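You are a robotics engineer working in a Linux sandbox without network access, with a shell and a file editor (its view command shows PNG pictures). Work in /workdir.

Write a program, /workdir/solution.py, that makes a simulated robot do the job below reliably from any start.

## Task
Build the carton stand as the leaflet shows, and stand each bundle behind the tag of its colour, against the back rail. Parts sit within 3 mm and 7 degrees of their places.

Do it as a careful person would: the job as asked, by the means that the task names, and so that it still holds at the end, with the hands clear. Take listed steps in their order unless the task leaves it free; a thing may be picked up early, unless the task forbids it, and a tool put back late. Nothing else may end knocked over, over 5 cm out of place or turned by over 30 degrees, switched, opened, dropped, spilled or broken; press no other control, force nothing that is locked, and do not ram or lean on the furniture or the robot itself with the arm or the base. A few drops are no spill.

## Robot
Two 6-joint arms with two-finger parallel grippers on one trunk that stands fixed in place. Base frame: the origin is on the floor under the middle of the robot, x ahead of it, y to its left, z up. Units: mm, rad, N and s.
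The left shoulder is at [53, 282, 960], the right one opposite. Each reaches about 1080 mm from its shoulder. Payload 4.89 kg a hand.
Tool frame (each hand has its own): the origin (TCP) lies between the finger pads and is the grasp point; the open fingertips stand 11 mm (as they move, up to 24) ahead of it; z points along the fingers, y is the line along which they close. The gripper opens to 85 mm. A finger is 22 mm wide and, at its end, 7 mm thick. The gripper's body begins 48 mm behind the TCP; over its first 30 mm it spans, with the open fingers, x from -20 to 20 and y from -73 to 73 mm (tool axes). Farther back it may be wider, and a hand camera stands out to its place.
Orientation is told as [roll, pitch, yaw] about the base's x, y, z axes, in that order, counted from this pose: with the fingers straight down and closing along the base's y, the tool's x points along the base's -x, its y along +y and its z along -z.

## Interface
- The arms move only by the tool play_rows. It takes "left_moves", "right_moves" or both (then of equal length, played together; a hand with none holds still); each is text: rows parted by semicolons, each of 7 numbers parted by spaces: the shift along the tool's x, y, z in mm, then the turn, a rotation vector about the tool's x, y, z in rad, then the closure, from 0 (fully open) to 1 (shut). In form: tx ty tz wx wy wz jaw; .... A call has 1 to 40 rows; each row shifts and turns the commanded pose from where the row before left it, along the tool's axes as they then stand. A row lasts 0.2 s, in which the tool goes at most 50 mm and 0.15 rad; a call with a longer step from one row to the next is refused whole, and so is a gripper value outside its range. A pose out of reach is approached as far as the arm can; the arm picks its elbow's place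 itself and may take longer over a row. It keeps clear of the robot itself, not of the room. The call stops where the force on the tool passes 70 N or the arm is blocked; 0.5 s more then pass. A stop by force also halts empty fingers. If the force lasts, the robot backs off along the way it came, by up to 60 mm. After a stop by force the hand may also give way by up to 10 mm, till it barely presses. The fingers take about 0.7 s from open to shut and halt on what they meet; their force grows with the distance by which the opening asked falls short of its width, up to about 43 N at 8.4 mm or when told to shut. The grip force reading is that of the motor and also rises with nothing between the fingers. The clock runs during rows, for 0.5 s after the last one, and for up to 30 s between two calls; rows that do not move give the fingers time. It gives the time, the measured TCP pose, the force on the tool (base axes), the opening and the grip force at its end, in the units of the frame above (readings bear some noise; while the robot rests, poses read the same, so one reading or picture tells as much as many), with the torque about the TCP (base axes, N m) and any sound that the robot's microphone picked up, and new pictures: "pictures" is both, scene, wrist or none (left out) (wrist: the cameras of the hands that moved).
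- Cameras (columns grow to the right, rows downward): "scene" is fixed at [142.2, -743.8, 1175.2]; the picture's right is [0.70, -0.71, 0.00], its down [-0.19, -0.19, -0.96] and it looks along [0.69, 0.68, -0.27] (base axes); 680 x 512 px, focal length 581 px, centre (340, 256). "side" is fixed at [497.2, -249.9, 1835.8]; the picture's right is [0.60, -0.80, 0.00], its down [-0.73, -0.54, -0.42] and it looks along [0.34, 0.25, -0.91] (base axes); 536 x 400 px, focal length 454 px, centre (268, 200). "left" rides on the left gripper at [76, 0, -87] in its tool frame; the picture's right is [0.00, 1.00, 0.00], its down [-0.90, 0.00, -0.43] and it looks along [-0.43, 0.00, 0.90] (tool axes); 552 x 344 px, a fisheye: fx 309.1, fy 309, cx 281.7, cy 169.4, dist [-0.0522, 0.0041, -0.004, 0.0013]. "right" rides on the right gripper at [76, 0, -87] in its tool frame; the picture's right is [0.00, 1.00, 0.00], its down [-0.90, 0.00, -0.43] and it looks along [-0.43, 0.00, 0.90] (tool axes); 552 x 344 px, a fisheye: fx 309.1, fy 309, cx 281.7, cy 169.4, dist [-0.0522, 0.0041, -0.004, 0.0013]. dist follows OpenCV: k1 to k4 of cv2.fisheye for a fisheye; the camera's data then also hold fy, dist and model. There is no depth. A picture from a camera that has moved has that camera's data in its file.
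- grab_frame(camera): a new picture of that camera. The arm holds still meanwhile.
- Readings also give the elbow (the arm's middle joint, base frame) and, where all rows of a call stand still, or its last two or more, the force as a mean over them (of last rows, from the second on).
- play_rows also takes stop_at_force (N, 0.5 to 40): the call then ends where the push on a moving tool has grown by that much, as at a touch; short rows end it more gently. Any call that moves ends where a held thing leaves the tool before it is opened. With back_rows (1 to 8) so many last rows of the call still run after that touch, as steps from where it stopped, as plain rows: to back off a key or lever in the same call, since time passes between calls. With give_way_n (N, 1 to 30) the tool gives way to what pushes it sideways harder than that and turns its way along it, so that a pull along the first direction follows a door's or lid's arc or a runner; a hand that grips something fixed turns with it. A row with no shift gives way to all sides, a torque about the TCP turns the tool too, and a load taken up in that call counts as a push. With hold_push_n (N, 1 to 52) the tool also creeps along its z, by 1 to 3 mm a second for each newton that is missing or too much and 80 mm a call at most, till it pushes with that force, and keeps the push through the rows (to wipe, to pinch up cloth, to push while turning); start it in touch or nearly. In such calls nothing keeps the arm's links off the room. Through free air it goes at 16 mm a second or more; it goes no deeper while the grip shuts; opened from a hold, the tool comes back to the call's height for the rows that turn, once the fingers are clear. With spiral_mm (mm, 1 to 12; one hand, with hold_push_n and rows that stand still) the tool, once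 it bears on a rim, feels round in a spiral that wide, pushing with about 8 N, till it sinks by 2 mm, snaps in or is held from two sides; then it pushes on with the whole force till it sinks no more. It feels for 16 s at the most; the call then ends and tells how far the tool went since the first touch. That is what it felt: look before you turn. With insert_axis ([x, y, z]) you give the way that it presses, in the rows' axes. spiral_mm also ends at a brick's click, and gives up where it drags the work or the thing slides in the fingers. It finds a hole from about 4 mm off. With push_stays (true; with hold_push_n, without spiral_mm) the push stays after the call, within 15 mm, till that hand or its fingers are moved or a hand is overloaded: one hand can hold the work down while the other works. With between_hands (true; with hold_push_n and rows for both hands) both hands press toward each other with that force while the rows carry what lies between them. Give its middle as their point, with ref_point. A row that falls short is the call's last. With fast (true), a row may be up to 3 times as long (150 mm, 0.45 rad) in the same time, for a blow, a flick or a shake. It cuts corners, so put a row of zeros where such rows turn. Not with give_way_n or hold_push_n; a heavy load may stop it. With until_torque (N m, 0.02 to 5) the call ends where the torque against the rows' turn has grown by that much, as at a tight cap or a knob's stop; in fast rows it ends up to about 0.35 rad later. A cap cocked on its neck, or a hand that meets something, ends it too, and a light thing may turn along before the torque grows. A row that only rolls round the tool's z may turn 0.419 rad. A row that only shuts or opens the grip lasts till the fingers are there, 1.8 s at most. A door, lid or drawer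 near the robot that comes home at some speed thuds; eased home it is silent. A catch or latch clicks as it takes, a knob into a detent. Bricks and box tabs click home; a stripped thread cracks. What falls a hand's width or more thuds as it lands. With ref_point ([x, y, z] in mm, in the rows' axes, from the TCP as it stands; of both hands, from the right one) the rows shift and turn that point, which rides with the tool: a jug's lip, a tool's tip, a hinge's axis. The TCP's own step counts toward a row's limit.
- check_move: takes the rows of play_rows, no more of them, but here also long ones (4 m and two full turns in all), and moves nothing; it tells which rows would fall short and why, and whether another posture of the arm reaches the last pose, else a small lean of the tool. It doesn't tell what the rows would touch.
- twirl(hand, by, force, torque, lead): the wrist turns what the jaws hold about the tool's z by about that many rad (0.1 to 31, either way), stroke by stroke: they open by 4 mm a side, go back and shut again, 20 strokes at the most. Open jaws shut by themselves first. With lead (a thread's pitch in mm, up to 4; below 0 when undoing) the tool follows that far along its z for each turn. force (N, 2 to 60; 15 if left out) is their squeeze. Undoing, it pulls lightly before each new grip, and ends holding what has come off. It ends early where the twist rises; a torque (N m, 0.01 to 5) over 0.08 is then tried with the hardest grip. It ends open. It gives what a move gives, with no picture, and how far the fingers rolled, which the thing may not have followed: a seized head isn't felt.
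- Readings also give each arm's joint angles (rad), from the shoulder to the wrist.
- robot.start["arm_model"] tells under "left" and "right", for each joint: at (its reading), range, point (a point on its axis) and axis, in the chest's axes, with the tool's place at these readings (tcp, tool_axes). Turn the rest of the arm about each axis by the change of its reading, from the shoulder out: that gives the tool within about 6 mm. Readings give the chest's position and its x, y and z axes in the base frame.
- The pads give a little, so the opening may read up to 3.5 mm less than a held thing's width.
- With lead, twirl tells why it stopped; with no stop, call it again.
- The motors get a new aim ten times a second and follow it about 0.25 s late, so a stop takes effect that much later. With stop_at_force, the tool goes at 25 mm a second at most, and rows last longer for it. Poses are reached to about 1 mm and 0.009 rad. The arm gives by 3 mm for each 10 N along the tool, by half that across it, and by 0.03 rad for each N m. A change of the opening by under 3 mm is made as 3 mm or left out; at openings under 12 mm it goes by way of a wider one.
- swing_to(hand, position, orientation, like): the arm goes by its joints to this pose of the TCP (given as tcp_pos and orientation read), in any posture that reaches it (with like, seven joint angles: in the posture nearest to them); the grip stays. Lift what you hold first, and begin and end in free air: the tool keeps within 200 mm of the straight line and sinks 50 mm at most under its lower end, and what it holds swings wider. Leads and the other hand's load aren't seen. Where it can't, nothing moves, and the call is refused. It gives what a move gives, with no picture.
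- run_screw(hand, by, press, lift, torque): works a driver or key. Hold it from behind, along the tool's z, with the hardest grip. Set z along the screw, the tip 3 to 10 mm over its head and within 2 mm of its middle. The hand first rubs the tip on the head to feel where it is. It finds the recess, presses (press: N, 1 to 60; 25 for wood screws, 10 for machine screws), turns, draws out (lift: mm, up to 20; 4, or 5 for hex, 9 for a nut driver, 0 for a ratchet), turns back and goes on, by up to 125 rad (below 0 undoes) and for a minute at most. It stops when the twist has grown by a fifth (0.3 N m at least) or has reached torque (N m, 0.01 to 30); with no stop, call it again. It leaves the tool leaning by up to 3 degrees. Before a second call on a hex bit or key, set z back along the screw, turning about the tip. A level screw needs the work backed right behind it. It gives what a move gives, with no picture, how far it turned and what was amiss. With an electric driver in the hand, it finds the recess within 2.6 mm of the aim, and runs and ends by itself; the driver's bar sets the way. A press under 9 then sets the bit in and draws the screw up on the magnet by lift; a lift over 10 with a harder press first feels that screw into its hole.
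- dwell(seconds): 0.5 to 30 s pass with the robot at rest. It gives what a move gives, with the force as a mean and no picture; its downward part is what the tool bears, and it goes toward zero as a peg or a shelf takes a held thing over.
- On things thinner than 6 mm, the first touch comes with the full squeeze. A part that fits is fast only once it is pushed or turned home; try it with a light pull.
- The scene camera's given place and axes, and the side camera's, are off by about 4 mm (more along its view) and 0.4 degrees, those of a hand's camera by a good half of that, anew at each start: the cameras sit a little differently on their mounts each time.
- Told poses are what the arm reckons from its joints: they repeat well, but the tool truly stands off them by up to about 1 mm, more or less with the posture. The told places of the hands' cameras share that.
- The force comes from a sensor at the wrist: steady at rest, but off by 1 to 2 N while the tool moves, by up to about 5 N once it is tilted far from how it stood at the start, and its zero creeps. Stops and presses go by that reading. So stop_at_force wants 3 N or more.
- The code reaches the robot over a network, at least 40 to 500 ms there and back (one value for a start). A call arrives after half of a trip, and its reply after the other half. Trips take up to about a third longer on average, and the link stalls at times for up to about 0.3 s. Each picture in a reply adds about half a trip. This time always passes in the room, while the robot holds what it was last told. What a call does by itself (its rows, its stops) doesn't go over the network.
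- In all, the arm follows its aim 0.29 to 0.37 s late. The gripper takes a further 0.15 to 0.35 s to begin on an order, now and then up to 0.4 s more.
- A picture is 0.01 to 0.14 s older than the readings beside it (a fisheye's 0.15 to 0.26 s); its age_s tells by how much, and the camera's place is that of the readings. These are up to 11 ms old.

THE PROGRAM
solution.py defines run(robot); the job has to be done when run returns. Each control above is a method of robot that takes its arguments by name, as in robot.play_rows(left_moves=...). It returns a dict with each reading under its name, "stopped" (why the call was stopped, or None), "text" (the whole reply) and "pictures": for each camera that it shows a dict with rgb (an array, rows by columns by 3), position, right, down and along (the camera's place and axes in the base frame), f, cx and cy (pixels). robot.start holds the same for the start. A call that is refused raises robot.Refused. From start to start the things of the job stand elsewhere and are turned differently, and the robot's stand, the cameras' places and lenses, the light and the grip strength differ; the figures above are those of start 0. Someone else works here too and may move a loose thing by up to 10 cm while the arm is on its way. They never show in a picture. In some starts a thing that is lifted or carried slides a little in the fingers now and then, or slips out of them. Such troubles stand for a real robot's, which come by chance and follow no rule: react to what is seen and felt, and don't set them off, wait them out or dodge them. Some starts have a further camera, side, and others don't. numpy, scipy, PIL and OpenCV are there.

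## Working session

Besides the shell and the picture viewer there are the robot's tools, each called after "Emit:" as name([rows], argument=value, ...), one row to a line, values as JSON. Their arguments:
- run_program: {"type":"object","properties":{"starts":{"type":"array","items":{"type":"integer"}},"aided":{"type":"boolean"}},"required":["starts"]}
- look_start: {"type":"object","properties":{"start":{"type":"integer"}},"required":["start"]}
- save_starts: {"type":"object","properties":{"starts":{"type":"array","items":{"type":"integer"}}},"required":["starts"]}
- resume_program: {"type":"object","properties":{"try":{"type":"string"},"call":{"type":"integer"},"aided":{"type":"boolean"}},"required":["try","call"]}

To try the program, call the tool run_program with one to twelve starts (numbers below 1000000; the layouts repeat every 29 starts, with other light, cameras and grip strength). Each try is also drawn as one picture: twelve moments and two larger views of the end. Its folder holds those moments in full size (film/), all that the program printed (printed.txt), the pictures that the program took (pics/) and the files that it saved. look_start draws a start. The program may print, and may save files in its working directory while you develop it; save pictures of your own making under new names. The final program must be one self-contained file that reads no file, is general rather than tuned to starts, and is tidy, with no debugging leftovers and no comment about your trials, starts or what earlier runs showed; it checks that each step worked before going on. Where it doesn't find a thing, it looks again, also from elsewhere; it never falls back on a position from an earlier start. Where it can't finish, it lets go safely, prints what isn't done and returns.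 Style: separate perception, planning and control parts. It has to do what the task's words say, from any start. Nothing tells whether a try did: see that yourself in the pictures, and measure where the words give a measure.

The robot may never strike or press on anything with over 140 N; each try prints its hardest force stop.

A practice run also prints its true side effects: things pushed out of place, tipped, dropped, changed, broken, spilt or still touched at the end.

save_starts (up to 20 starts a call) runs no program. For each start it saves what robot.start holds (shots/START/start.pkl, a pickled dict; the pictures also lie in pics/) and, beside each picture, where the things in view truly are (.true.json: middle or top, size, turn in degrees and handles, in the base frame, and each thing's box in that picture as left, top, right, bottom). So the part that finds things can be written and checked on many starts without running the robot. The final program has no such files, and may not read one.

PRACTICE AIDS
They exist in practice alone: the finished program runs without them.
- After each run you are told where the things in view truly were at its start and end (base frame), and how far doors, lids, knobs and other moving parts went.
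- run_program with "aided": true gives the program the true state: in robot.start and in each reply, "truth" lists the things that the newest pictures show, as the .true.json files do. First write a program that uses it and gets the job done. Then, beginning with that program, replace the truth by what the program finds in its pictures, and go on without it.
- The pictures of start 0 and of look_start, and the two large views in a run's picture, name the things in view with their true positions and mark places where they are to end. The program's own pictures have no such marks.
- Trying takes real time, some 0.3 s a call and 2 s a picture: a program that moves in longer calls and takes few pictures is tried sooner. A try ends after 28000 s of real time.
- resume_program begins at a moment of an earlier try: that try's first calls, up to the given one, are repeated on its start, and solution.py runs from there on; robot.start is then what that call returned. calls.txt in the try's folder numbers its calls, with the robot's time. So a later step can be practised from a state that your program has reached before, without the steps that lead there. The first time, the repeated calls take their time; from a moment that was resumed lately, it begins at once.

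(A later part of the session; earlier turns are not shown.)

Emit:
run_program(starts=[206,207,208,209,210,241])

```text
start 206: the program ran to its end; ended at 1026 s after 407 calls; force stops 0; side effects: none; picture: runs/049_start206/film.png
truly, at the start (base frame, mm): stand base middle [801.0, -32.0, 778.0], turned -89.0 degrees; wire hoop middle [817.0, 328.0, 805.0], turned -89.0 degrees; wire hoop middle [818.0, 283.0, 805.0], turned -89.0 degrees; wire hoop middle [818.0, 238.0, 805.0], turned -89.0 degrees; wire hoop middle [818.0, 193.0, 805.0], turned -89.0 degrees; wire hoop middle [819.0, 148.0, 805.0], turned -89.0 degrees; back rail middle [636.0, -33.0, 772.0], turned -89.0 degrees; green size tag middle [688.0, 204.0, 787.0], turned -89.0 degrees; green-banded bundle middle [793.0, -273.0, 808.0], turned -89.0 degrees; blue size tag middle [687.0, 332.0, 787.0], turned -89.0 degrees; blue-banded bundle middle [794.0, -405.0, 813.0], turned -89.0 degrees; orange size tag middle [689.0, 140.0, 787.0], turned -89.0 degrees; orange-banded bundle middle [792.0, -207.0, 819.0], turned -89.0 degrees; red size tag middle [688.0, 268.0, 787.0], turned -89.0 degrees; red-banded bundle middle [793.0, -339.0, 826.0], turned -89.0 degrees; tag holder middle [688.0, 236.0, 767.0], turned -89.0 degrees
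truly, at the end (base frame, mm): stand base middle [801.0, -32.0, 778.0], turned -89.0 degrees; wire hoop middle [817.0, 328.0, 805.0], turned -89.0 degrees; wire hoop middle [818.0, 283.0, 805.0], turned -89.0 degrees; wire hoop middle [818.0, 238.0, 805.0], turned -89.0 degrees; wire hoop middle [818.0, 193.0, 805.0], turned -89.0 degrees; wire hoop middle [826.0, -167.0, 779.0], turned 91.0 degrees; back rail middle [636.0, -33.0, 772.0], turned -89.0 degrees; green size tag middle [688.0, 204.0, 787.0], turned -89.0 degrees; green-banded bundle middle [793.0, -326.0, 798.0], turned -90.0 degrees; blue size tag middle [687.0, 332.0, 787.0], turned -89.0 degrees; blue-banded bundle middle [794.0, -496.0, 767.0], turned -132.0 degrees; orange size tag middle [689.0, 140.0, 787.0], turned -89.0 degrees; orange-banded bundle middle [793.0, -266.0, 803.0], turned -90.0 degrees; red size tag middle [688.0, 268.0, 787.0], turned -89.0 degrees; red-banded bundle middle [794.0, -419.0, 795.0], turned -89.0 degrees; tag holder middle [688.0, 236.0, 767.0], turned -89.0 degrees
truly, parts that move: flat sock carton first long base flap turns from 90 (shut) to 0 (open) degrees: 0 at the start, 0 to 0 on the way, 0 at the end
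[ 43] DROP hoop 5 at [ 827. -136.  821.] gap 0.0
Looking again: the hoop 5 slipped out of the right hand.
Looking again: not found: green bundle, blue bundle.
Looking again: not found: green bundle, blue bundle.
Looking again: not found: green bundle, blue bundle.
Looking again: not found: green bundle, blue bundle.
Looking again: not found: green bundle, blue bundle.
Looking again: not found: green bundle, blue bundle.
Not done: hoop 1, hoop 2, hoop 3, hoop 4, hoop 5, back rail, green tag, blue tag, orange tag, red tag, green bundle, blue bundle, orange bundle, red bundle.
[407] END cpu 215 clock 1026

start 207: the program ran to its end; ended at 968 s after 408 calls; force stops 0; side effects: none; picture: runs/049_start207/film.png
truly, at the start (base frame, mm): stand base middle [893.0, -82.0, 778.0], turned -89.0 degrees; wire hoop middle [906.0, 279.0, 805.0], turned -89.0 degrees; wire hoop middle [906.0, 234.0, 805.0], turned -89.0 degrees; wire hoop middle [907.0, 189.0, 805.0], turned -89.0 degrees; wire hoop middle [908.0, 144.0, 805.0], turned -89.0 degrees; wire hoop middle [909.0, 99.0, 805.0], turned -89.0 degrees; back rail middle [728.0, -85.0, 772.0], turned -89.0 degrees; green size tag middle [778.0, 153.0, 787.0], turned -89.0 degrees; green-banded bundle middle [888.0, -323.0, 808.0], turned -89.0 degrees; blue size tag middle [775.0, 281.0, 787.0], turned -89.0 degrees; blue-banded bundle middle [891.0, -455.0, 813.0], turned -89.0 degrees; orange size tag middle [780.0, 89.0, 787.0], turned -89.0 degrees; orange-banded bundle middle [887.0, -257.0, 819.0], turned -89.0 degrees; red size tag middle [777.0, 217.0, 787.0], turned -89.0 degrees; red-banded bundle middle [890.0, -389.0, 826.0], turned -89.0 degrees; tag holder middle [778.0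, 185.0, 767.0], turned -89.0 degrees
truly, at the end (base frame, mm): stand base middle [893.0, -82.0, 778.0], turned -89.0 degrees; wire hoop middle [976.0, 145.0, 776.0], turned -130.0 degrees; wire hoop middle [917.0, -29.0, 803.0], turned 91.0 degrees; wire hoop middle [918.0, -84.0, 803.0], turned -89.0 degrees; wire hoop middle [920.0, -184.0, 803.0], turned -89.0 degrees; wire hoop middle [920.0, -132.0, 803.0], turned 91.0 degrees; back rail middle [728.0, -85.0, 772.0], turned -89.0 degrees; green size tag middle [778.0, 153.0, 787.0], turned -89.0 degrees; green-banded bundle middle [889.0, -340.0, 811.0], turned -89.0 degrees; blue size tag middle [775.0, 281.0, 787.0], turned -89.0 degrees; blue-banded bundle middle [891.0, -455.0, 813.0], turned -89.0 degrees; orange size tag middle [780.0, 89.0, 787.0], turned -89.0 degrees; orange-banded bundle middle [887.0, -295.0, 820.0], turned -88.0 degrees; red size tag middle [777.0, 217.0, 787.0], turned -89.0 degrees; red-banded bundle middle [890.0, -389.0, 826.0], turned -89.0 degrees
site [ 0.  0. 83.] w 6 tilt 55 roll  121 str 759 room 9.2 open 24 at [845. -88. 891.] cpu 1.2
[227] PASS hoop 1        right cost  8.1 site [ 0.  0. 83.] w 6 tilt 54 roll  114 str 758 room 9.2 open 24 at [846. -88. 890.] cpu 1.1
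[257] DROP hoop 5 at [910. 165. 819.] gap 0.0
Looking again: the hoop 5 slipped out of the left hand.
[278] FOUND hoop 5 [976. 148. 775.] up [ 0.34 -0.94 -0.  ]
[278] PICK hoop 5        left  cost 25.2 site [45.  0. 56.] w 6 skim tilt 28 roll   37 str 808 room 0.0 open 11 at [959. 118. 814.] cpu 1.7
Looking again: the fingers did not get hold of the hoop 5.
[299] FOUND hoop 5 [976. 149. 775.] up [ 0.34 -0.94 -0.01]
[299] PICK hoop 5        left  cost 25.7 site [45.  0. 40.] w 6 skim tilt 28 roll   37 str 792 room 0.1 open 11 at [947. 130. 814.] cpu 1.9
[304]    play left 3  at [947.1 130.1 817.4] err [0.3 0.4 1.9 0.  0.  0. ] F [0.8 0.4 2.2] gap 0.0 20.3 stopped in row 3 (left hand): the held thing left the tool; the commanded pose is now the measured one 
Looking again: the fingers did not get hold of the hoop 5.
[319] FOUND hoop 5 [976. 149. 775.] up [ 0.34 -0.94 -0.01]
[319] PICK hoop 5        left  cost 25.7 site [45.  0. 56.] w 6 skim tilt 28 roll -145 str 805 room 0.1 open 11 at [959. 118. 814.] cpu 1.7
Looking again: the fingers did not get hold of the hoop 5.
[339] FOUND hoop 5 [976. 148. 775.] up [ 0.34 -0.94 -0.01]
[339] PICK hoop 5        left  cost 25.9 site [45.  0. 56.] w 6 skim tilt 35 roll   31 str 766 room 0.1 open 11 at [958. 119. 814.] cpu 1.8
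Looking again: the fingers did not get hold of the hoop 5.
[359] FOUND hoop 5 [976. 148. 775.] up [ 0.34 -0.94 -0.01]
[359] PICK hoop 5        left  cost 26.2 site [45.  0. 40.] w 6 skim tilt 27 roll -146 str 789 room 0.0 open 11 at [948. 128. 814.] cpu 1.8
Looking again: the fingers did not get hold of the hoop 5.
[379] FOUND hoop 5 [975. 148. 775.] up [ 0.33 -0.94 -0.01]
[379] PICK hoop 5        left  cost 26.5 site [45.  0. 20.] w 6 skim tilt 27 roll   34 str 770 room -0.1 open 11 at [932. 140. 814.] cpu 1.7
Looking again: the fingers did not get hold of the hoop 5.
[399] FOUND hoop 5 [975. 147. 775.] up [ 0.33 -0.94 -0.01]
[399] PICK hoop 5        left  cost 26.6 site [45.  0. 56.] w 6 skim tilt 35 roll -152 str 763 room -0.5 open 11 at [958. 117. 814.] cpu 2.0
Looking again: the fingers did not get hold of the hoop 5.
Not done: hoop 5, back rail, green tag, blue tag, orange tag, red tag, green bundle, blue bundle, orange bundle, red bundle.
[408] END cpu 124 clock 968

start 208: the program ran to its end; ended at 1187 s after 483 calls; force stops 0; side effects: none; picture: runs/049_start208/film.png
truly, at the start (base frame, mm): stand base middle [835.0, -70.0, 778.0], turned -90.0 degrees; wire hoop middle [855.0, 290.0, 805.0], turned -90.0 degrees; wire hoop middle [855.0, 245.0, 805.0], turned -90.0 degrees; wire hoop middle [855.0, 200.0, 805.0], turned -90.0 degrees; wire hoop middle [855.0, 155.0, 805.0], turned -90.0 degrees; wire hoop middle [855.0, 110.0, 805.0], turned -90.0 degrees; back rail middle [670.0, -70.0, 772.0], turned -90.0 degrees; green size tag middle [725.0, 167.0, 787.0], turned -90.0 degrees; green-banded bundle middle [825.0, -311.0, 808.0], turned -90.0 degrees; blue size tag middle [725.0, 295.0, 787.0], turned -90.0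 degrees; blue-banded bundle middle [825.0, -443.0, 813.0], turned -90.0 degrees; orange size tag middle [725.0, 103.0, 787.0], turned -90.0 degrees; orange-banded bundle middle [825.0, -245.0, 819.0], turned -90.0 degrees; red size tag middle [725.0, 231.0, 787.0], turned -90.0 degrees; red-banded bundle middle [825.0, -377.0, 826.0], turned -90.0 degrees; tag holder middle [725.0, 199.0, 767.0], turned -90.0 degrees
truly, at the end (base frame, mm): stand base middle [835.0, -70.0, 778.0], turned -90.0 degrees; wire hoop middle [855.0, 290.0, 805.0], turned -90.0 degrees; wire hoop middle [855.0, 245.0, 805.0], turned -90.0 degrees; wire hoop middle [1097.0, -248.0, 757.0], turned 101.0 degrees; wire hoop middle [1068.0, -182.0, 754.0], turned -105.0 degrees; wire hoop middle [860.0, -70.0, 803.0], turned -90.0 degrees; back rail middle [670.0, -70.0, 772.0], turned -90.0 degrees; green size tag middle [725.0, 167.0, 787.0], turned -90.0 degrees; green-banded bundle middle [825.0, -311.0, 808.0], turned -90.0 degrees; blue size tag middle [725.0, 295.0, 787.0], turned -90.0 degrees; blue-banded bundle middle [825.0, -443.0, 813.0], turned -90.0 degrees; orange size tag middle [725.0, 103.0, 787.0], turned -90.0 degrees; orange-banded bundle middle [825.0, -245.0, 819.0], turned -90.0 degrees; red size tag middle [725.0, 231.0, 787.0], turned -90.0 degrees; red-banded bundle middle [825.0, -377.0, 826.0], turned -90.0 degrees
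[ 44] DROP hoop 4 at [858. -60. 819.] gap 0.0
Looking again: the hoop 4 slipped out of the right hand.
[ 66] FOUND hoop 4 [ 864. -109.  782.] up [ 0. -1.  0.]
[ 66] PICK hoop 4        right cost 16.3 site [45.  0. 56.] w 6 skim tilt  0 roll  -83 str 710 room 1.7 open 24 at [ 820. -126.  805.] cpu 6.5
[ 72] PASS hoop 4        left  cost  7.1 site [ 0.  0. 83.] w 6 tilt 45 roll  143 str 602 room 8.8 open 24 at [761.  -5. 903.] cpu 1.3
[102] DROP hoop 5 at [ 860. -174.  880.] gap 0.0
Looking again: the hoop 5 slipped out of the right hand.
Looking again: not found: hoop 5.
[183] FOUND hoop 5 [838. 126. 770.] up [0.11 0.99 0.04]
[192] DROP hoop 1 at [ 849. -174.  872.] gap 0.0
Looking again: the hoop 1 slipped out of the left hand.
[233] FOUND hoop 1 [729. -86. 771.] up [ 0.02 -0.19 -0.98]
[233] FOUND hoop 5 [839. 126. 770.] up [0.13 0.99 0.03]
[233] PICK hoop 1        right cost 24.5 site [45.  0. 20.] w 6 skim tilt 29 roll   10 str 765 room 2.1 open 24 at [ 745. -130.  808.] cpu 2.2
Looking again: the fingers did not get hold of the hoop 1.
Looking again: not found: hoop 1.
Looking again: not found: hoop 1, hoop 5.
Looking again: not found: hoop 1, hoop 5.
Looking again: not found: hoop 5.
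Not done: hoop 1, hoop 2, hoop 3, hoop 5, back rail, green tag, blue tag, orange tag, red tag, green bundle, blue bundle, orange bundle, red bundle.
[483] END cpu 243 clock 1187

start 209: the program ran to its end; ended at 1313 s after 576 calls; force stops 0; side effects: none; picture: runs/049_start209/film.png
truly, at the start (base frame, mm): stand base middle [785.0, -70.0, 778.0], turned -90.0 degrees; wire hoop middle [805.0, 290.0, 805.0], turned -90.0 degrees; wire hoop middle [805.0, 245.0, 805.0], turned -90.0 degrees; wire hoop middle [805.0, 200.0, 805.0], turned -90.0 degrees; wire hoop middle [805.0, 155.0, 805.0], turned -90.0 degrees; wire hoop middle [805.0, 110.0, 805.0], turned -90.0 degrees; back rail middle [620.0, -70.0, 772.0], turned -90.0 degrees; green size tag middle [675.0, 167.0, 787.0], turned -90.0 degrees; green-banded bundle middle [775.0, -311.0, 808.0], turned -90.0 degrees; blue size tag middle [675.0, 295.0, 787.0], turned -90.0 degrees; blue-banded bundle middle [775.0, -443.0, 813.0], turned -90.0 degrees; orange size tag middle [675.0, 103.0, 787.0], turned -90.0 degrees; orange-banded bundle middle [775.0, -245.0, 819.0], turned -90.0 degrees; red size tag middle [675.0, 231.0, 787.0], turned -90.0 degrees; red-banded bundle middle [775.0, -377.0, 826.0], turned -90.0 degrees; tag holder middle [675.0, 199.0, 767.0], turned -90.0 degrees
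truly, at the end (base frame, mm): stand base middle [785.0, -70.0, 778.0], turned -90.0 degrees; wire hoop middle [810.0, 34.0, 803.0], turned -90.0 degrees; wire hoop middle [810.0, -16.0, 803.0], turned -90.0 degrees; wire hoop middle [811.0, -70.0, 803.0], turned -90.0 degrees; wire hoop middle [810.0, -124.0, 803.0], turned -90.0 degrees; wire hoop middle [810.0, -173.0, 803.0], turned -90.0 degrees; back rail middle [898.0, -70.0, 794.0], turned -90.0 degrees; green size tag middle [680.0, 8.0, 785.0], turned -90.0 degrees; green-banded bundle middle [826.0, 9.0, 830.0], turned -90.0 degrees; blue size tag middle [679.0, -44.0, 785.0], turned -90.0 degrees; blue-banded bundle middle [816.0, -45.0, 835.0], turned -90.0 degrees; orange size tag middle [680.0, -97.0, 785.0], turned -90.0 degrees; orange-banded bundle middle [806.0, -96.0, 841.0], turned -90.0 degrees; red size tag middle [679.0, -148.0, 785.0], turned -90.0 degrees; red-banded bundle middle [796.0, -148.0, 848.0], turned -90.0 degrees; tag holder middle [676.0, 199.0, 767.0], turned -90.0 degrees
truly, parts that move: flat sock carton first long base flap turns from 90 (shut) to 0 (open) degrees: 0 at the start, 0 to 0 on the way, 0 at the end
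 at [809. -39. 820.] gap 0.0
Looking again: the hoop 3 slipped out of the left hand.
[141] FOUND hoop 3 [822. -74. 783.] up [ 0. -1. -0.]
[141] PICK hoop 3        right cost 27.6 site [45.  0. 56.] w 6 skim tilt 40 roll   76 str 666 room 1.7 open 24 at [ 783. -105.  807.] cpu 0.2
[147] PUT  hoop 3        right cost  4.8 site [45.  0. 56.] w 6 skim tilt 50 roll  128 str 774 room 9.2 open 24 lean 0 cpu 0.0
[153] LOWER FAILED hoop 3
[170]    LOST in play left 9 from [803.3 200.  858.1] at [803.1 200.  895. ] gap 0.0 stopped in row 8 (left hand): the held thing left the tool; the comman
Looking again: the hoop 1 slipped out of the left hand.
[191] FOUND hoop 1 [806. 200. 805.] up [0. 0. 1.]
[200] DROP hoop 1 at [808.  80. 820.] gap 0.0
Looking again: the hoop 1 slipped out of the left hand.
[221] FOUND hoop 1 [820.  41. 783.] up [ 0. -1.  0.]
[221] PICK hoop 1        left  cost 27.7 site [45.  0. 56.] w 6 skim tilt 40 roll   57 str 796 room 1.7 open 24 at [774.  22. 807.] cpu 0.5
[228] PUT  hoop 1        left  cost  4.5 site [45.  0. 56.] w 6 skim tilt 50 roll   72 str 650 room 9.2 open 24 lean 0 cpu 0.0
[247] DROP hoop 2 at [811. -19. 820.] gap 0.0
Looking again: the hoop 2 slipped out of the left hand.
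[278] DROP hoop 4 at [806. 282. 820.] gap 0.0
Looking again: the hoop 4 slipped out of the left hand.
[299] FOUND hoop 4 [827. 249. 791.] up [-0. -1. -0.]
[299] PICK hoop 4        left  cost 25.6 site [45.  0. 56.] w 6 skim tilt 50 roll   40 str 795 room 3.4 open 24 at [792. 212. 813.] cpu 0.2
[306] PUT  hoop 4        left  cost  4.1 site [45.  0. 56.] w 6 skim tilt 40 roll   82 str 625 room 9.2 open 24 lean 0 cpu 0.0
[323]    LOST in play right 6 from [620.6 -95.4 793.2] at [620.7 -95.5 813. ] gap 0.0 stopped in row 6 (right hand): the held thing left the tool; the comma
Looking again: the back rail slipped out of the right hand.
[345] FOUND back rail [623. -72. 772.] up [0. 0. 1.]
[354] DROP back rail at [732. -71. 873.] gap 0.0
Looking again: the back rail slipped out of the right hand.
[375] FOUND back rail [722. -73. 794.] up [-0.  0.  1.]
[520]    LOST in play right 30 from [ 774.8 -442.8  887.8] at [ 777.5 -406.1 1058.2] gap 28.8 stopped in row 11 (right hand): the held thing left the tool; the comm
Looking again: the blue bundle slipped out of the right hand.
[540] FOUND blue bundle [ 775. -443.  813.] up [-0.  0.  1.]
[551] REPLAN blue bundle
The stand is built, and each bundle stands behind its tag against the back rail.
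[576] END cpu 129 clock 1313

start 210: the program ran to its end; ended at 978 s after 427 calls; force stops 0; side effects: none; picture: runs/049_start210/film.png
truly, at the start (base frame, mm): stand base middle [804.0, 26.0, 778.0], turned -88.0 degrees; wire hoop middle [812.0, 386.0, 805.0], turned -88.0 degrees; wire hoop middle [814.0, 341.0, 805.0], turned -88.0 degrees; wire hoop middle [815.0, 296.0, 805.0], turned -88.0 degrees; wire hoop middle [816.0, 251.0, 805.0], turned -88.0 degrees; wire hoop middle [818.0, 206.0, 805.0], turned -88.0 degrees; back rail middle [639.0, 20.0, 772.0], turned -88.0 degrees; green size tag middle [686.0, 259.0, 787.0], turned -88.0 degrees; green-banded bundle middle [802.0, -216.0, 808.0], turned -88.0 degrees; blue size tag middle [682.0, 387.0, 787.0], turned -88.0 degrees; blue-banded bundle middle [806.0, -347.0, 813.0], turned -88.0 degrees; orange size tag middle [688.0, 195.0, 787.0], turned -88.0 degrees; orange-banded bundle middle [800.0, -150.0, 819.0], turned -88.0 degrees; red size tag middle [684.0, 323.0, 787.0], turned -88.0 degrees; red-banded bundle middle [804.0, -281.0, 826.0], turned -88.0 degrees; tag holder middle [685.0, 291.0, 767.0], turned -88.0 degrees
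truly, at the end (base frame, mm): stand base middle [804.0, 26.0, 778.0], turned -88.0 degrees; wire hoop middle [826.0, 131.0, 803.0], turned -88.0 degrees; wire hoop middle [827.0, 79.0, 803.0], turned -88.0 degrees; wire hoop middle [829.0, 28.0, 803.0], turned -88.0 degrees; wire hoop middle [831.0, -25.0, 803.0], turned -88.0 degrees; wire hoop middle [833.0, -80.0, 803.0], turned -88.0 degrees; back rail middle [917.0, 30.0, 794.0], turned -88.0 degrees; green size tag middle [696.0, 100.0, 785.0], turned -88.0 degrees; green-banded bundle middle [842.0, 105.0, 830.0], turned -88.0 degrees; blue size tag middle [698.0, 48.0, 785.0], turned -88.0 degrees; blue-banded bundle middle [833.0, 53.0, 835.0], turned -88.0 degrees; orange size tag middle [699.0, -4.0, 785.0], turned -88.0 degrees; orange-banded bundle middle [826.0, 0.0, 841.0], turned -88.0 degrees; red size tag middle [701.0, -56.0, 785.0], turned -88.0 degrees; red-banded bundle middle [818.0, -53.0, 848.0], turned -88.0 degrees; tag holder middle [685.0, 291.0, 767.0], turned -88.0 degrees
[ 43] DROP hoop 4 at [833. -78. 817.] gap 0.0
Looking again: the hoop 4 slipped out of the left hand.
[ 74] DROP hoop 5 at [821. 167. 820.] gap 0.0
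Looking again: the hoop 5 slipped out of the left hand.
[ 95] FOUND hoop 5 [828. 143. 783.] up [-0.  1.  0.]
[ 95] PICK hoop 5        left  cost 27.2 site [-45.   0.  56.] w 6 skim tilt 40 roll   59 str 757 room 1.7 open 24 at [784. 120. 807.] cpu 0.6
[102] PUT  hoop 5        left  cost  4.5 site [-45.   0.  56.] w 6 skim tilt 50 roll   75 str 648 room 9.2 open 24 lean 0 cpu 0.0
[122] DROP hoop 3 at [825. 106. 820.] gap 0.0
Looking again: the hoop 3 slipped out of the left hand.
[143] FOUND hoop 3 [828.  58. 783.] up [-0. -1.  0.]
[143] PICK hoop 3        left  cost 28.1 site [45.  0. 56.] w 6 skim tilt 40 roll   53 str 807 room 1.7 open 24 at [783.  35. 807.] cpu 0.2
[150] PUT  hoop 3        left  cost  4.5 site [45.  0. 56.] w 6 skim tilt 50 roll   81 str 630 room 9.2 open 24 lean 0 cpu 0.0
[170] DROP hoop 1 at [828.  77. 810.] gap 0.0
Looking again: the hoop 1 slipped out of the left hand.
[200] DROP hoop 2 at [815. 329. 820.] gap 0.0
Looking again: the hoop 2 slipped out of the left hand.
[221] FOUND hoop 2 [817. 305. 789.] up [-0.01 -1.    0.02]
[221] PICK hoop 2        left  cost 24.2 site [-45.   0.  56.] w 6 skim tilt 39 roll   75 str 745 room 3.0 open 24 at [862. 285. 815.] cpu 0.7
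[228] PUT  hoop 2        left  cost  4.6 site [-45.   0.  56.] w 6 skim tilt 50 roll   93 str 698 room 9.2 open 24 lean 0 cpu 0.0
[248] DROP back rail at [916.  28. 828.] gap 0.0
Looking again: the back rail slipped out of the left hand.
[329] REPLAN red tag
[402] LOWER FAILED blue bundle
The stand is built, and each bundle stands behind its tag against the back rail.
[427] END cpu 95 clock 978

start 241: the program ran to its end; ended at 585 s after 248 calls; force stops 0; side effects: none; picture: runs/049_start241/film.png
truly, at the start (base frame, mm): stand base middle [811.0, -70.0, 778.0], turned -3.0 degrees; wire hoop middle [805.0, 290.0, 805.0], turned -90.0 degrees; wire hoop middle [805.0, 245.0, 805.0], turned -90.0 degrees; wire hoop middle [805.0, 200.0, 805.0], turned -90.0 degrees; wire hoop middle [805.0, 155.0, 805.0], turned -90.0 degrees; wire hoop middle [805.0, 110.0, 805.0], turned -90.0 degrees; back rail middle [620.0, -70.0, 772.0], turned -90.0 degrees; green size tag middle [675.0, 167.0, 787.0], turned -90.0 degrees; green-banded bundle middle [775.0, -311.0, 808.0], turned -90.0 degrees; blue size tag middle [675.0, 295.0, 787.0], turned -90.0 degrees; blue-banded bundle middle [775.0, -443.0, 813.0], turned -90.0 degrees; orange size tag middle [675.0, 103.0, 787.0], turned -90.0 degrees; orange-banded bundle middle [775.0, -245.0, 819.0], turned -90.0 degrees; red size tag middle [675.0, 231.0, 787.0], turned -90.0 degrees; red-banded bundle middle [775.0, -377.0, 826.0], turned -90.0 degrees; tag holder middle [675.0, 199.0, 767.0], turned -90.0 degrees
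truly, at the end (base frame, mm): stand base middle [806.0, -66.0, 778.0], turned -1.0 degrees; wire hoop middle [805.0, 290.0, 805.0], turned -90.0 degrees; wire hoop middle [805.0, 245.0, 805.0], turned -90.0 degrees; wire hoop middle [805.0, 200.0, 805.0], turned -90.0 degrees; wire hoop middle [911.0, -63.0, 783.0], turned -169.0 degrees; wire hoop middle [913.0, -42.0, 803.0], turned -1.0 degrees; back rail middle [620.0, -70.0, 772.0], turned -90.0 degrees; green size tag middle [675.0, 167.0, 787.0], turned -90.0 degrees; green-banded bundle middle [775.0, -311.0, 808.0], turned -90.0 degrees; blue size tag middle [675.0, 295.0, 787.0], turned -90.0 degrees; blue-banded bundle middle [775.0, -443.0, 813.0], turned -90.0 degrees; orange size tag middle [675.0, 103.0, 787.0], turned -90.0 degrees; orange-banded bundle middle [775.0, -245.0, 819.0], turned -90.0 degrees; red size tag middle [675.0, 231.0, 787.0], turned -90.0 degrees; red-banded bundle middle [775.0, -377.0, 826.0], turned -90.0 degrees; tag holder middle [675.0, 199.0, 767.0], turned -90.0 degrees
[ 43] DROP hoop 5 at [805. 109. 835.] gap 0.0
Looking again: the hoop 5 slipped out of the right hand.
[ 65] FOUND hoop 5 [804. 111. 804.] up [-0.   -0.05  1.  ]
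[ 92] DROP hoop 3 at [843.  30. 820.] gap 0.0
Looking again: the hoop 3 slipped out of the right hand.
Looking again: not found: hoop 3.
[174] FOUND hoop 3 [937.  14. 771.] up [0.02 0.95 0.31]
[174] PICK hoop 3        left  cost 35.7 site [-45.   0.  56.] w 6 skim tilt 42 roll -151 str 731 room -0.1 open 11 at [957.  58. 798.] cpu 0.7
[181] PUT  hoop 3        left  cost  4.6 site [-45.   0.  56.] w 6 skim tilt 30 roll  -22 str 733 room 8.2 open 24 lean 0 cpu 0.0
Looking again: the hoop 3 was not seen in the hand, over the stand.
[194] PUT  hoop 3        left  cost  2.1 site [-45.   0.  56.] w 6 skim tilt 30 roll  -24 str 729 room 8.2 open 24 lean 0 cpu 0.0
Looking again: the hoop 3 was not seen in the hand, over the stand.
[206] PUT  hoop 3        left  cost  2.0 site [-45.   0.  56.] w 6 skim tilt 30 roll  -24 str 728 room 8.2 open 24 lean 0 cpu 0.0
Looking again: the hoop 3 was not seen in the hand, over the stand.
[217] PUT  hoop 3        left  cost  2.0 site [-45.   0.  56.] w 6 skim tilt 30 roll  -24 str 728 room 8.2 open 24 lean 0 cpu 0.0
Looking again: the hoop 3 was not seen in the hand, over the stand.
[228] PUT  hoop 3        left  cost  2.0 site [-45.   0.  56.] w 6 skim tilt 30 roll  -24 str 729 room 8.2 open 24 lean 0 cpu 0.0
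Looking again: the hoop 3 was not seen in the hand, over the stand.
[239] PUT  hoop 3        left  cost  2.0 site [-45.   0.  56.] w 6 skim tilt 30 roll  -24 str 729 room 8.2 open 24 lean 0 cpu 0.0
Looking again: the hoop 3 was not seen in the hand, over the stand.
Not done: hoop 1, hoop 2, hoop 3, hoop 4, back rail, green tag, blue tag, orange tag, red tag, green bundle, blue bundle, orange bundle, red bundle.
[248] END cpu 92 clock 585
```

```bash
cd /workdir; sed -n '/PICK hoop/,$p' runs/049_start206/log.txt | cut -c1-190 | head -50
```

```text
[ 35    80s] PICK hoop 5        right cost  4.0 site [ 0.  0. 83.] w 6 tilt 20 roll   29 str 780 room 9.2 open 24 at [815. 148. 858.] cpu 0.3
[ 36    89s]    play right 16  at [797.3 148.4 903.6] err [-0.26  0.16 -1.15 -0.11  0.12 -0.06] F [ 1.5 -0.4  0.3] gap 85.2 0.1  
[ 37    91s]    play right 3  at [797.4 148.1 903.7] err [-0.06 -0.2  -0.59  0.04  0.07  0.  ] F [ 1.5 -0.2  0.3] gap 23.5 0.1  
[ 38    91s]    fit hoop dark [38] sup 1.00 n 64 moved [-0.   -0.23  0.    0.    0.    0.09] to [819.19 148.17 762.32]
[ 39    95s]    play right 12 {'stop_at_force': 6} at [815.  148.  857.6] err [ 0.34 -0.13 -0.17 -0.    0.12 -0.11] F [ 0.6 -0.1 -0.4] gap 23.5 0.0  
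[ 40    97s]    play right 3  at [815.  148.  857.8] err [ 0.34 -0.13  0.03 -0.    0.   -0.11] F [ 0.9 -0.1 -0.2] gap 6.0 32.5  
[ 41   100s]    play right 10 {'stop_at_force': 15} at [815.2 148.  897.7] err [ 0.54 -0.13 -0.07 -0.    0.12 -0.11] F [ 1.3 -0.7 -0.2] gap 6.0 32.5  
[ 41   100s] PUT  hoop 5        right cost  2.4 site [ 0.  0. 83.] w 6 tilt 20 roll   11 str 636 room 5.5 open 24 lean 0 cpu 0.0
[ 43   100s] DROP hoop 5 at [ 827. -136.  821.] gap 0.0
[ 43   100s] TROUBLE the hoop 5 slipped out of the right hand
[ 44   108s]    play left 5  at [602.2 248.2 968.8] err [-0.2   0.    0.28 -0.    0.    0.  ] F [-0.1  0.6 -0.5] gap 85.2 0.1  
[ 45   110s]    play right 5  at [ 822.7 -135.7  968.9] err [0.2  0.6  0.38 0.   0.   0.  ] F [ 1.4 -0.6  0.1] gap 0.0 27.2  
[ 46   112s]    play right 7  at [700.1 -72.3 972.6] err [-0.57 -0.21  0.39 -0.11 -0.07  0.26] F [ 1.6 -0.5  0.3] gap 0.0 27.2  
[ 48   116s]    play right 10  at [ 730.4 -312.7  973.1] err [-0.27 -0.61  0.89 -0.11  0.1  -0.09] F [ 0.5 -0.3  0.8] gap 0.0 27.6  
[ 50   118s]    play right 5  at [ 650.7 -311.9  972.8] err [ 0.03  0.19  0.59 -0.11  0.1  -0.09] F [ 1.3 -0.5  0.4] gap 0.0 27.6  
[ 52   121s]    play left 10  at [ 673.4    7.9 1023.2] err [-0.05 -0.01 -0.22  0.17 -0.18  0.04] F [-0.4  1.1 -0.2] gap 85.2 0.1  
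[ 54   124s]    play left 10  at [ 703.2  248.2 1022.6] err [-0.25  0.29 -0.82 -0.17  0.1   0.01] F [-0.8  0.3  0.2] gap 85.2 0.0  
[ 56   127s]    play left 7  at [601.6 248.4 955.8] err [-0.83  0.49  0.53  0.05 -0.02  0.03] F [0.4 0.8 0.4] gap 85.2 0.0  
[ 57   127s]    fit base yellow [55, 49, 53, 47] sup 0.99 n 876 moved [-0.06  0.02 -0.12  0.01  0.07 -0.01] to [800.83 -32.07 780.4 ]
[ 57   127s]    fit hoop dark [47, 53, 57, 55] sup 0.92 n 276 moved [-0.14 -0.07 -0.26 -0.03  0.03  0.  ] to [817.41 283.05 762.05]
[ 57   127s]    fit hoop dark [47, 53, 57, 55] sup 0.93 n 310 moved [-0.17 -0.18 -0.32  0.01  0.03  0.04] to [817.87 238.13 762.  ]
[ 57   127s]    fit hoop dark [47, 53, 57, 55] sup 0.97 n 345 moved [-0.18 -0.16 -0.33  0.02  0.02 -0.03] to [818.52 193.22 761.99]
[ 57   127s]    fit hoop dark [47, 53, 57, 55] sup 0.98 n 257 moved [-0.09 -0.08 -0.17 -0.02  0.01 -0.01] to [817.16 328.03 762.15]
[ 57   127s]    fit rail grey [47, 51, 53, 57] sup 1.00 n 359 moved [-0.06 -0.03  0.08  0.    0.01  0.  ] to [635.88 -33.46 758.6 ]
[ 57   127s]    fit tag green [47, 53, 55, 57] sup 1.00 n 232 moved [-0.07 -0.11  0.14 -0.    0.01 -0.05] to [688.74 204.38 762.66]
[ 57   127s]    fit tag blue [51, 53, 55, 57] sup 0.99 n 170 moved [ 0.    0.15 -0.05 -0.    0.01 -0.13] to [687.96 332.71 762.47]
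[ 57   127s]    fit tag orange [53, 47, 55, 57] sup 1.00 n 248 moved [-0.04 -0.11  0.1   0.01  0.01  0.05] to [689.33 140.23 762.62]
[ 57   127s]    fit tag red [47, 55, 53, 57] sup 0.97 n 156 moved [ 0.42  0.04  0.14 -0.    0.02 -0.05] to [688.25 268.17 762.66]
[ 58   131s]    play right 9  at [ 697.8 -107.3  997.8] err [-0.32  0.16  0.11 -0.05  0.32 -0.03] F [ 1.8 -0.8 -0.1] gap 0.0 27.6  
[ 60   136s]    play right 17  at [ 826.1 -148.2  973.1] err [-0.04 -0.52  0.89 -0.1  -0.22  0.12] F [-0.9  0.8  0. ] gap 0.0 27.8  
[ 62   140s]    play left 13  at [ 697.8 -108.2  997.7] err [-0.32 -0.74  0.01 -0.    0.09 -0.  ] F [-0.7  1.   0.4] gap 85.2 0.1  
[ 64   145s]    play left 16  at [700.4 -48.6 991. ] err [ 0.3   0.15  0.2   0.1  -0.02  0.11] F [ 0.1  0.5 -0.1] gap 85.2 0.1  
[ 65   145s]    fit bundle orange [59, 63, 47, 49] sup 1.00 n 550 moved [-10.88   5.41   3.56   3.71   8.22  -5.98] to [ 793.32 -319.42  834.05]
[ 65   145s]    fit hoop dark [59, 47, 63, 61] sup 1.00 n 425 moved [-0.62 -0.47  1.26  2.61 -2.11  0.67] to [ 825.97 -127.99  797.09]
[ 66   175s]    play right 21  at [ 723.7 -162.4  966.9] err [ 0.03  0.18  0.26 -0.09  0.07 -0.17] F [-1.2  0.2 -0.8] gap 0.0 28.0  
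[ 68   179s]    play right 12  at [ 780.9 -283.5  976.1] err [ 0.07 -0.67  0.01  0.29  0.    0.33] F [-0.1  0.1  0.4] gap 0.0 26.8  
[ 70   184s]    play right 17  at [ 700.4 -451.7  972.4] err [-0.22  0.37  0.19  0.    0.1  -0.17] F [ 1.4 -0.5  0.3] gap 0.0 27.5  
[ 72   189s]    play left 21  at [680.   73.2 976.3] err [-0.16 -0.11  0.21 -0.19  0.09  0.02] F [-0.4 -0.3  0.2] gap 85.2 0.0  
[ 74   193s]    play left 12  at [781.  218.7 975.1] err [ 0.17  0.01 -0.99 -0.    0.17  0.01] F [-0.8 -0.1 -0.1] gap 85.2 0.0  
[ 76   198s]    play left 17  at [700.  387.9 971.8] err [-0.62 -0.03 -0.41  0.    0.1  -0.  ] F [ 0.1 -0.2  0.3] gap 85.2 0.0  
[ 77   198s]    fit base yellow [71, 77, 67, 73] sup 1.00 n 611 moved [ 0.1   0.13 -0.1  -0.01  0.04  0.03] to [800.93 -31.94 780.42]
[ 77   198s]    fit hoop dark [71, 73, 77, 75] sup 0.99 n 182 moved [ 0.49  0.16 -0.26  0.   -0.03 -0.04] to [817.9  283.21 762.06]
[ 77   198s]    fit hoop dark [71, 77, 73, 75] sup 0.98 n 225 moved [ 0.48  0.15 -0.26 -0.   -0.01  0.03] to [818.35 238.28 762.06]
[ 77   198s]    fit hoop dark [67, 77, 73, 75] sup 0.98 n 245 moved [ 0.26  0.14 -0.26 -0.03 -0.02  0.04] to [818.78 193.36 762.06]
[ 77   198s]    fit hoop dark [71, 73, 77, 75] sup 0.99 n 177 moved [ 0.29  0.15 -0.11 -0.   -0.01 -0.16] to [817.45 328.19 762.21]
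[ 77   198s]    fit hoop dark [67, 69, 71, 73] sup 0.93 n 226 moved [-0.16  0.23  0.15  0.05  0.    0.04] to [ 825.81 -127.76  797.24]
[ 77   198s]    fit rail grey [71, 77, 73, 67] sup 1.00 n 130 moved [-0.03 -0.19  0.03 -0.01  0.02 -0.04] to [635.85 -33.65 758.55]
[ 77   198s]    fit tag green [67, 73, 77, 75] sup 0.97 n 196 moved [ 0.04  0.02  0.04 -0.    0.01  0.19] to [688.78 204.4  762.56]
[ 77   198s]    fit tag blue [71, 73, 75, 77] sup 0.94 n 169 moved [-0.3  -0.16  0.08 -0.   -0.02  0.24] to [687.65 332.55 762.6 ]
[ 77   198s]    fit tag orange [67, 77, 75, 73] sup 0.98 n 198 moved [ 0.07 -0.13  0.09 -0.    0.01 -0.31] to [689.4 140.1 762.6]
```

View /workdir/runs/049_start206/film.png

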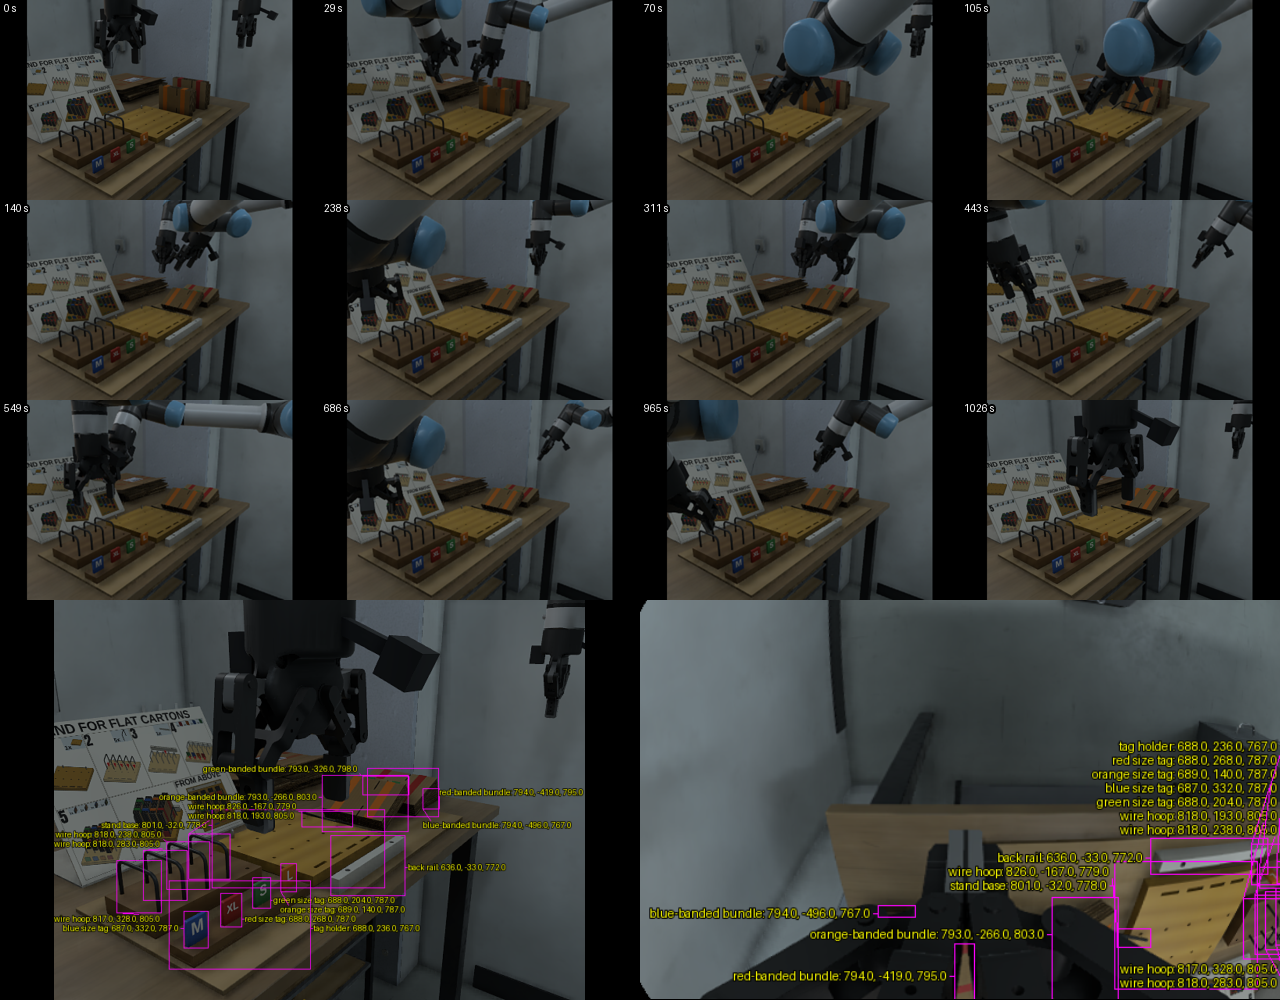

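```bash
cd /workdir; sed -n '/^\[174 .*PICK/,$p' runs/049_start241/log.txt | grep -v "fit \(tag\|rail\|bundle\)\|PART" | cut -c1-200 | head -50; grep "PART base" runs/049_start241/log.txt | cut -c1-120
```

```text
[174   390s] PICK hoop 3        left  cost 35.7 site [-45.   0.  56.] w 6 skim tilt 42 roll -151 str 731 room -0.1 open 11 at [957.  58. 798.] cpu 0.7
[175   404s]    play left 40  at [933.6  82.3 914.3] err [-0.47  0.27 -0.43 -0.18  0.29  0.21] F [-2.2  1.1  0.4] gap 85.1 0.1  
[176   406s]    play left 5  at [933.8  82.3 834.8] err [-0.27  0.27  0.07 -0.08  0.28  0.28] F [-2.6  0.9  0.8] gap 85.1 0.0  
[177   408s]    play left 3  at [933.8  82.3 834.8] err [-0.16  0.16  0.04 -0.05  0.17  0.17] F [-2.5  1.2  0.7] gap 11.2 0.0  
[178   408s]    fit hoop dark [178] sup 0.86 n 58 moved [ 0.92  0.45  0.05  0.01 -0.01  0.4 ] to [966.81 -14.83 758.04]
[178   408s]    fit hoop dark [178] sup 0.92 n 60 moved [ 1.48  0.74  0.57 -0.   -0.12  0.54] to [967.37 -14.54 758.56]
[178   408s]    fit hoop dark [178] sup 0.90 n 61 moved [ 1.61  0.99  2.15  0.27 -0.53  0.72] to [967.5  -14.29 760.15]
[179   413s]    play left 21 {'stop_at_force': 4} at [956.5  59.2 793.5] err [-0.26 -0.41  0.17 -0.09 -0.05  0.01] F [-2.8  1.3  0.5] gap 11.2 0.0  
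[180   415s]    play left 3  at [956.8  59.3 792.7] err [ 0.04 -0.31 -0.63 -0.07 -0.15  0.09] F [-2.5  1.4  0.6] gap 6.1 28.5  
[181   420s]    play left 18 {'stop_at_force': 15} at [917.3  97.8 853.3] err [-0.13 -0.42 -1.26 -0.03 -0.11  0.2 ] F [-1.4  0.7 -0.2] gap 6.1 28.7  
[181   420s] PUT  hoop 3        left  cost  4.6 site [-45.   0.  56.] w 6 skim tilt 30 roll  -22 str 733 room 8.2 open 24 lean 0 cpu 0.0
[182   424s]    play right 17  at [ 440.  -419.8 1038.5] err [0.   0.2  0.29 0.   0.   0.11] F [-0.7  0.7 -0.1] gap 0.0 24.3  
[183   432s]    play left 35  at [840.8 -93.  866.7] err [-0.43 -0.79 -0.98  0.09 -0.09  0.15] F [-1.9  0.8  1.2] gap 6.1 28.2  
[184   437s]    play right 20  at [ 878.9 -189.7  909.9] err [ 0.22 -0.1  -0.41 -0.3   0.1   0.07] F [-0.3 -2.   1.5] gap 0.0 23.8  
[186   437s]    fit base yellow [185, 186] sup 0.10 n 284 moved [-0.29  0.09  0.03 -0.03  0.08 -0.22] to [810.65 -70.41 780.23]
[186   437s]    fit hoop dark [185, 186] sup 0.21 n 121 moved [-0.81 -0.12 -0.31  0.03  0.52 -0.1 ] to [863.   -49.16 799.12]
[186   437s]    fit base yellow [185, 186] sup 0.67 n 298 moved [-4.46  4.72 -0.14 -0.05  0.08  2.14] to [806.47 -65.77 780.07]
[186   437s]    fit hoop dark [185, 186] sup 0.50 n 128 moved [ 0.63 -0.36 -0.48 -0.18 -0.47  0.02] to [863.36 -49.71 798.26]
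[186   437s] TROUBLE the hoop 3 was not seen in the hand, over the stand
[187   442s]    play left 7  at [840.5 -93.8 968. ] err [-0.3  -0.8  -0.21 -0.   -0.   -0.  ] F [-2.1  1.2  0.4] gap 6.1 28.7  
[188   444s]    play right 5  at [ 878.9 -189.8  967.5] err [ 0.1   0.1  -0.71 -0.    0.    0.  ] F [-0.7 -1.9  0.6] gap 0.0 24.1  
[189   449s]    play right 20  at [ 748.8 -236.4  998.4] err [ 0.15  0.13 -0.12 -0.09  0.   -0.4 ] F [-0.1 -0.6  0.2] gap 0.0 24.2  
[191   452s]    play right 8  at [ 740.5 -350.5  972.6] err [-0.22 -0.01  0.7  -0.22  0.22  0.06] F [-1.5  0.3 -0.3] gap 0.0 24.7  
[193   454s]    play right 5  at [ 660.4 -350.6  971.9] err [-0.32 -0.11  0.   -0.11 -0.13  0.08] F [-0.6  0.9 -0.4] gap 0.0 24.0  
[194   454s]    fit base yellow [194, 192, 190] sup 0.31 n 493 moved [-0.55  0.45  0.09  0.    0.02 -0.02] to [810.39 -70.04 780.29]
[194   454s]    fit base yellow [194, 192, 190] sup 0.99 n 677 moved [-4.6   4.83 -0.58 -0.01  0.09  2.26] to [806.34 -65.66 779.63]
[194   454s]    fit hoop dark [192, 194, 190] sup 0.94 n 50 moved [ 0.13 -0.25 -0.19  0.01 -0.    0.05] to [804.78 244.08 761.81]
[194   454s]    fit hoop dark [192, 194, 190] sup 0.94 n 50 moved [ 0.15 -1.66 -0.2   0.   -0.    0.81] to [804.8  242.68 761.81]
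[194   454s]    fit hoop dark [192, 194, 190] sup 0.94 n 47 moved [ 0.45 -0.55 -1.09 -0.22  0.04  0.23] to [805.1  243.78 760.91]
[194   454s]    fit hoop dark [192, 194, 190] sup 0.96 n 84 moved [ 0.24 -0.29 -0.24  0.01  0.01  0.05] to [804.84 199.09 761.77]
[194   454s]    fit hoop dark [192, 194, 190] sup 1.00 n 26 moved [ 0.22 -0.12 -0.09  0.   -0.    0.08] to [804.84 289.21 761.92]
[194   454s]    fit hoop dark [192, 194, 190] sup 1.00 n 27 moved [ 0.2  -1.58 -0.14  0.   -0.02  1.12] to [804.81 287.76 761.86]
[194   454s]    fit hoop dark [192, 194, 190] sup 1.00 n 26 moved [ 0.76 -0.07 -0.8   0.36 -0.45  0.64] to [805.38 289.26 761.21]
[194   454s]    fit hoop dark [194, 190, 192] sup 1.00 n 243 moved [ 0.69 -0.52 -0.26 -0.15 -3.96  0.02] to [911.51 -42.35 759.35]
[194   454s] PUT  hoop 3        left  cost  2.1 site [-45.   0.  56.] w 6 skim tilt 30 roll  -24 str 729 room 8.2 open 24 lean 0 cpu 0.0
[195   457s]    play left 7  at [837.3 -86.4 867.3] err [-0.16 -0.23 -0.38  0.    0.03 -0.27] F [-2.   1.   1.2] gap 6.1 29.0  
[196   463s]    play right 26  at [ 887.5 -159.1  937.4] err [ 0.31 -0.16  0.09  0.13 -0.17  0.15] F [-0.5 -1.6  1. ] gap 0.0 24.2  
[198   463s]    fit base yellow [197, 198] sup 0.99 n 319 moved [ 0.2  -0.17  0.03 -0.06 -0.04 -0.07] to [806.53 -65.83 780.23]
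[198   463s]    fit hoop dark [197, 198] sup 0.30 n 132 moved [-1.12 -0.31  0.28 -0.01  0.4  -0.16] to [857.53 -42.15 800.2 ]
[198   463s]    fit base yellow [197, 198] sup 0.99 n 326 moved [ 0.15 -0.11  0.06 -0.08 -0.05 -0.07] to [806.48 -65.77 780.27]
[198   463s]    fit hoop dark [197, 198] sup 0.50 n 132 moved [ 0.89 -0.15 -0.14  0.3  -1.07  0.19] to [857.68 -41.79 800.53]
[198   463s] TROUBLE the hoop 3 was not seen in the hand, over the stand
[199   468s]    play left 7  at [837.  -86.4 967.8] err [-0.2   0.   -0.41  0.   -0.   -0.  ] F [-2.4  1.3  0.1] gap 6.1 28.5  
[200   470s]    play right 5  at [ 884.  -161.   967.7] err [ 0.22 -0.6  -0.51  0.   -0.   -0.  ] F [-0.2 -1.6  0.7] gap 0.0 24.8  
[201   476s]    play right 25  at [ 743.9 -231.7  998.6] err [-0.15 -0.    0.08  0.08  0.29 -0.11] F [-0.4 -0.7  0.3] gap 0.0 23.5  
[203   479s]    play right 8  at [ 735.5 -345.5  972.7] err [-0.62  0.16  0.8   0.17 -0.01  0.1 ] F [-0.7  0.2  0. ] gap 0.0 24.0  
[205   481s]    play right 5  at [ 656.3 -345.4  972.1] err [ 0.18  0.26  0.2   0.17 -0.01  0.1 ] F [-0.8  0.1 -0.2] gap 0.0 24.1  
[206   481s]    fit base yellow [206, 204, 202] sup 0.99 n 686 moved [-0.27 -0.31  0.02 -0.04  0.03 -0.03] to [806.06 -65.96 780.23]
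[206   481s]    fit hoop dark [204, 206, 202] sup 0.98 n 56 moved [-0.04 -0.17 -0.17  0.01  0.    0.06] to [804.74 243.91 761.84]
[206   481s]    fit hoop dark [204, 206, 202] sup 0.98 n 85 moved [-0.04 -0.2  -0.23  0.01  0.01  0.07] to [804.8  198.9  761.78]
[ 35    78s] PART base [810.94 -70.6  780.21  -0.    -0.    86.81]  
[ 65   136s] PART base [810.95 -70.64 780.21  -0.     0.    86.81]  
[174   390s] PART base [810.94 -70.49 780.21  -0.     0.    86.81]  
[194   454s] PART base [806.34 -65.66 780.21   0.     0.    89.07]  
[206   481s] PART base [806.06 -65.96 780.21  -0.     0.    89.04]  
[217   505s] PART base [806.01 -65.98 780.21  -0.     0.    89.04]  
[228   535s] PART base [806.1  -66.11 780.21  -0.     0.    89.06]  
[239   558s] PART base [806.09 -66.21 780.21  -0.     0.    89.  ]  
```

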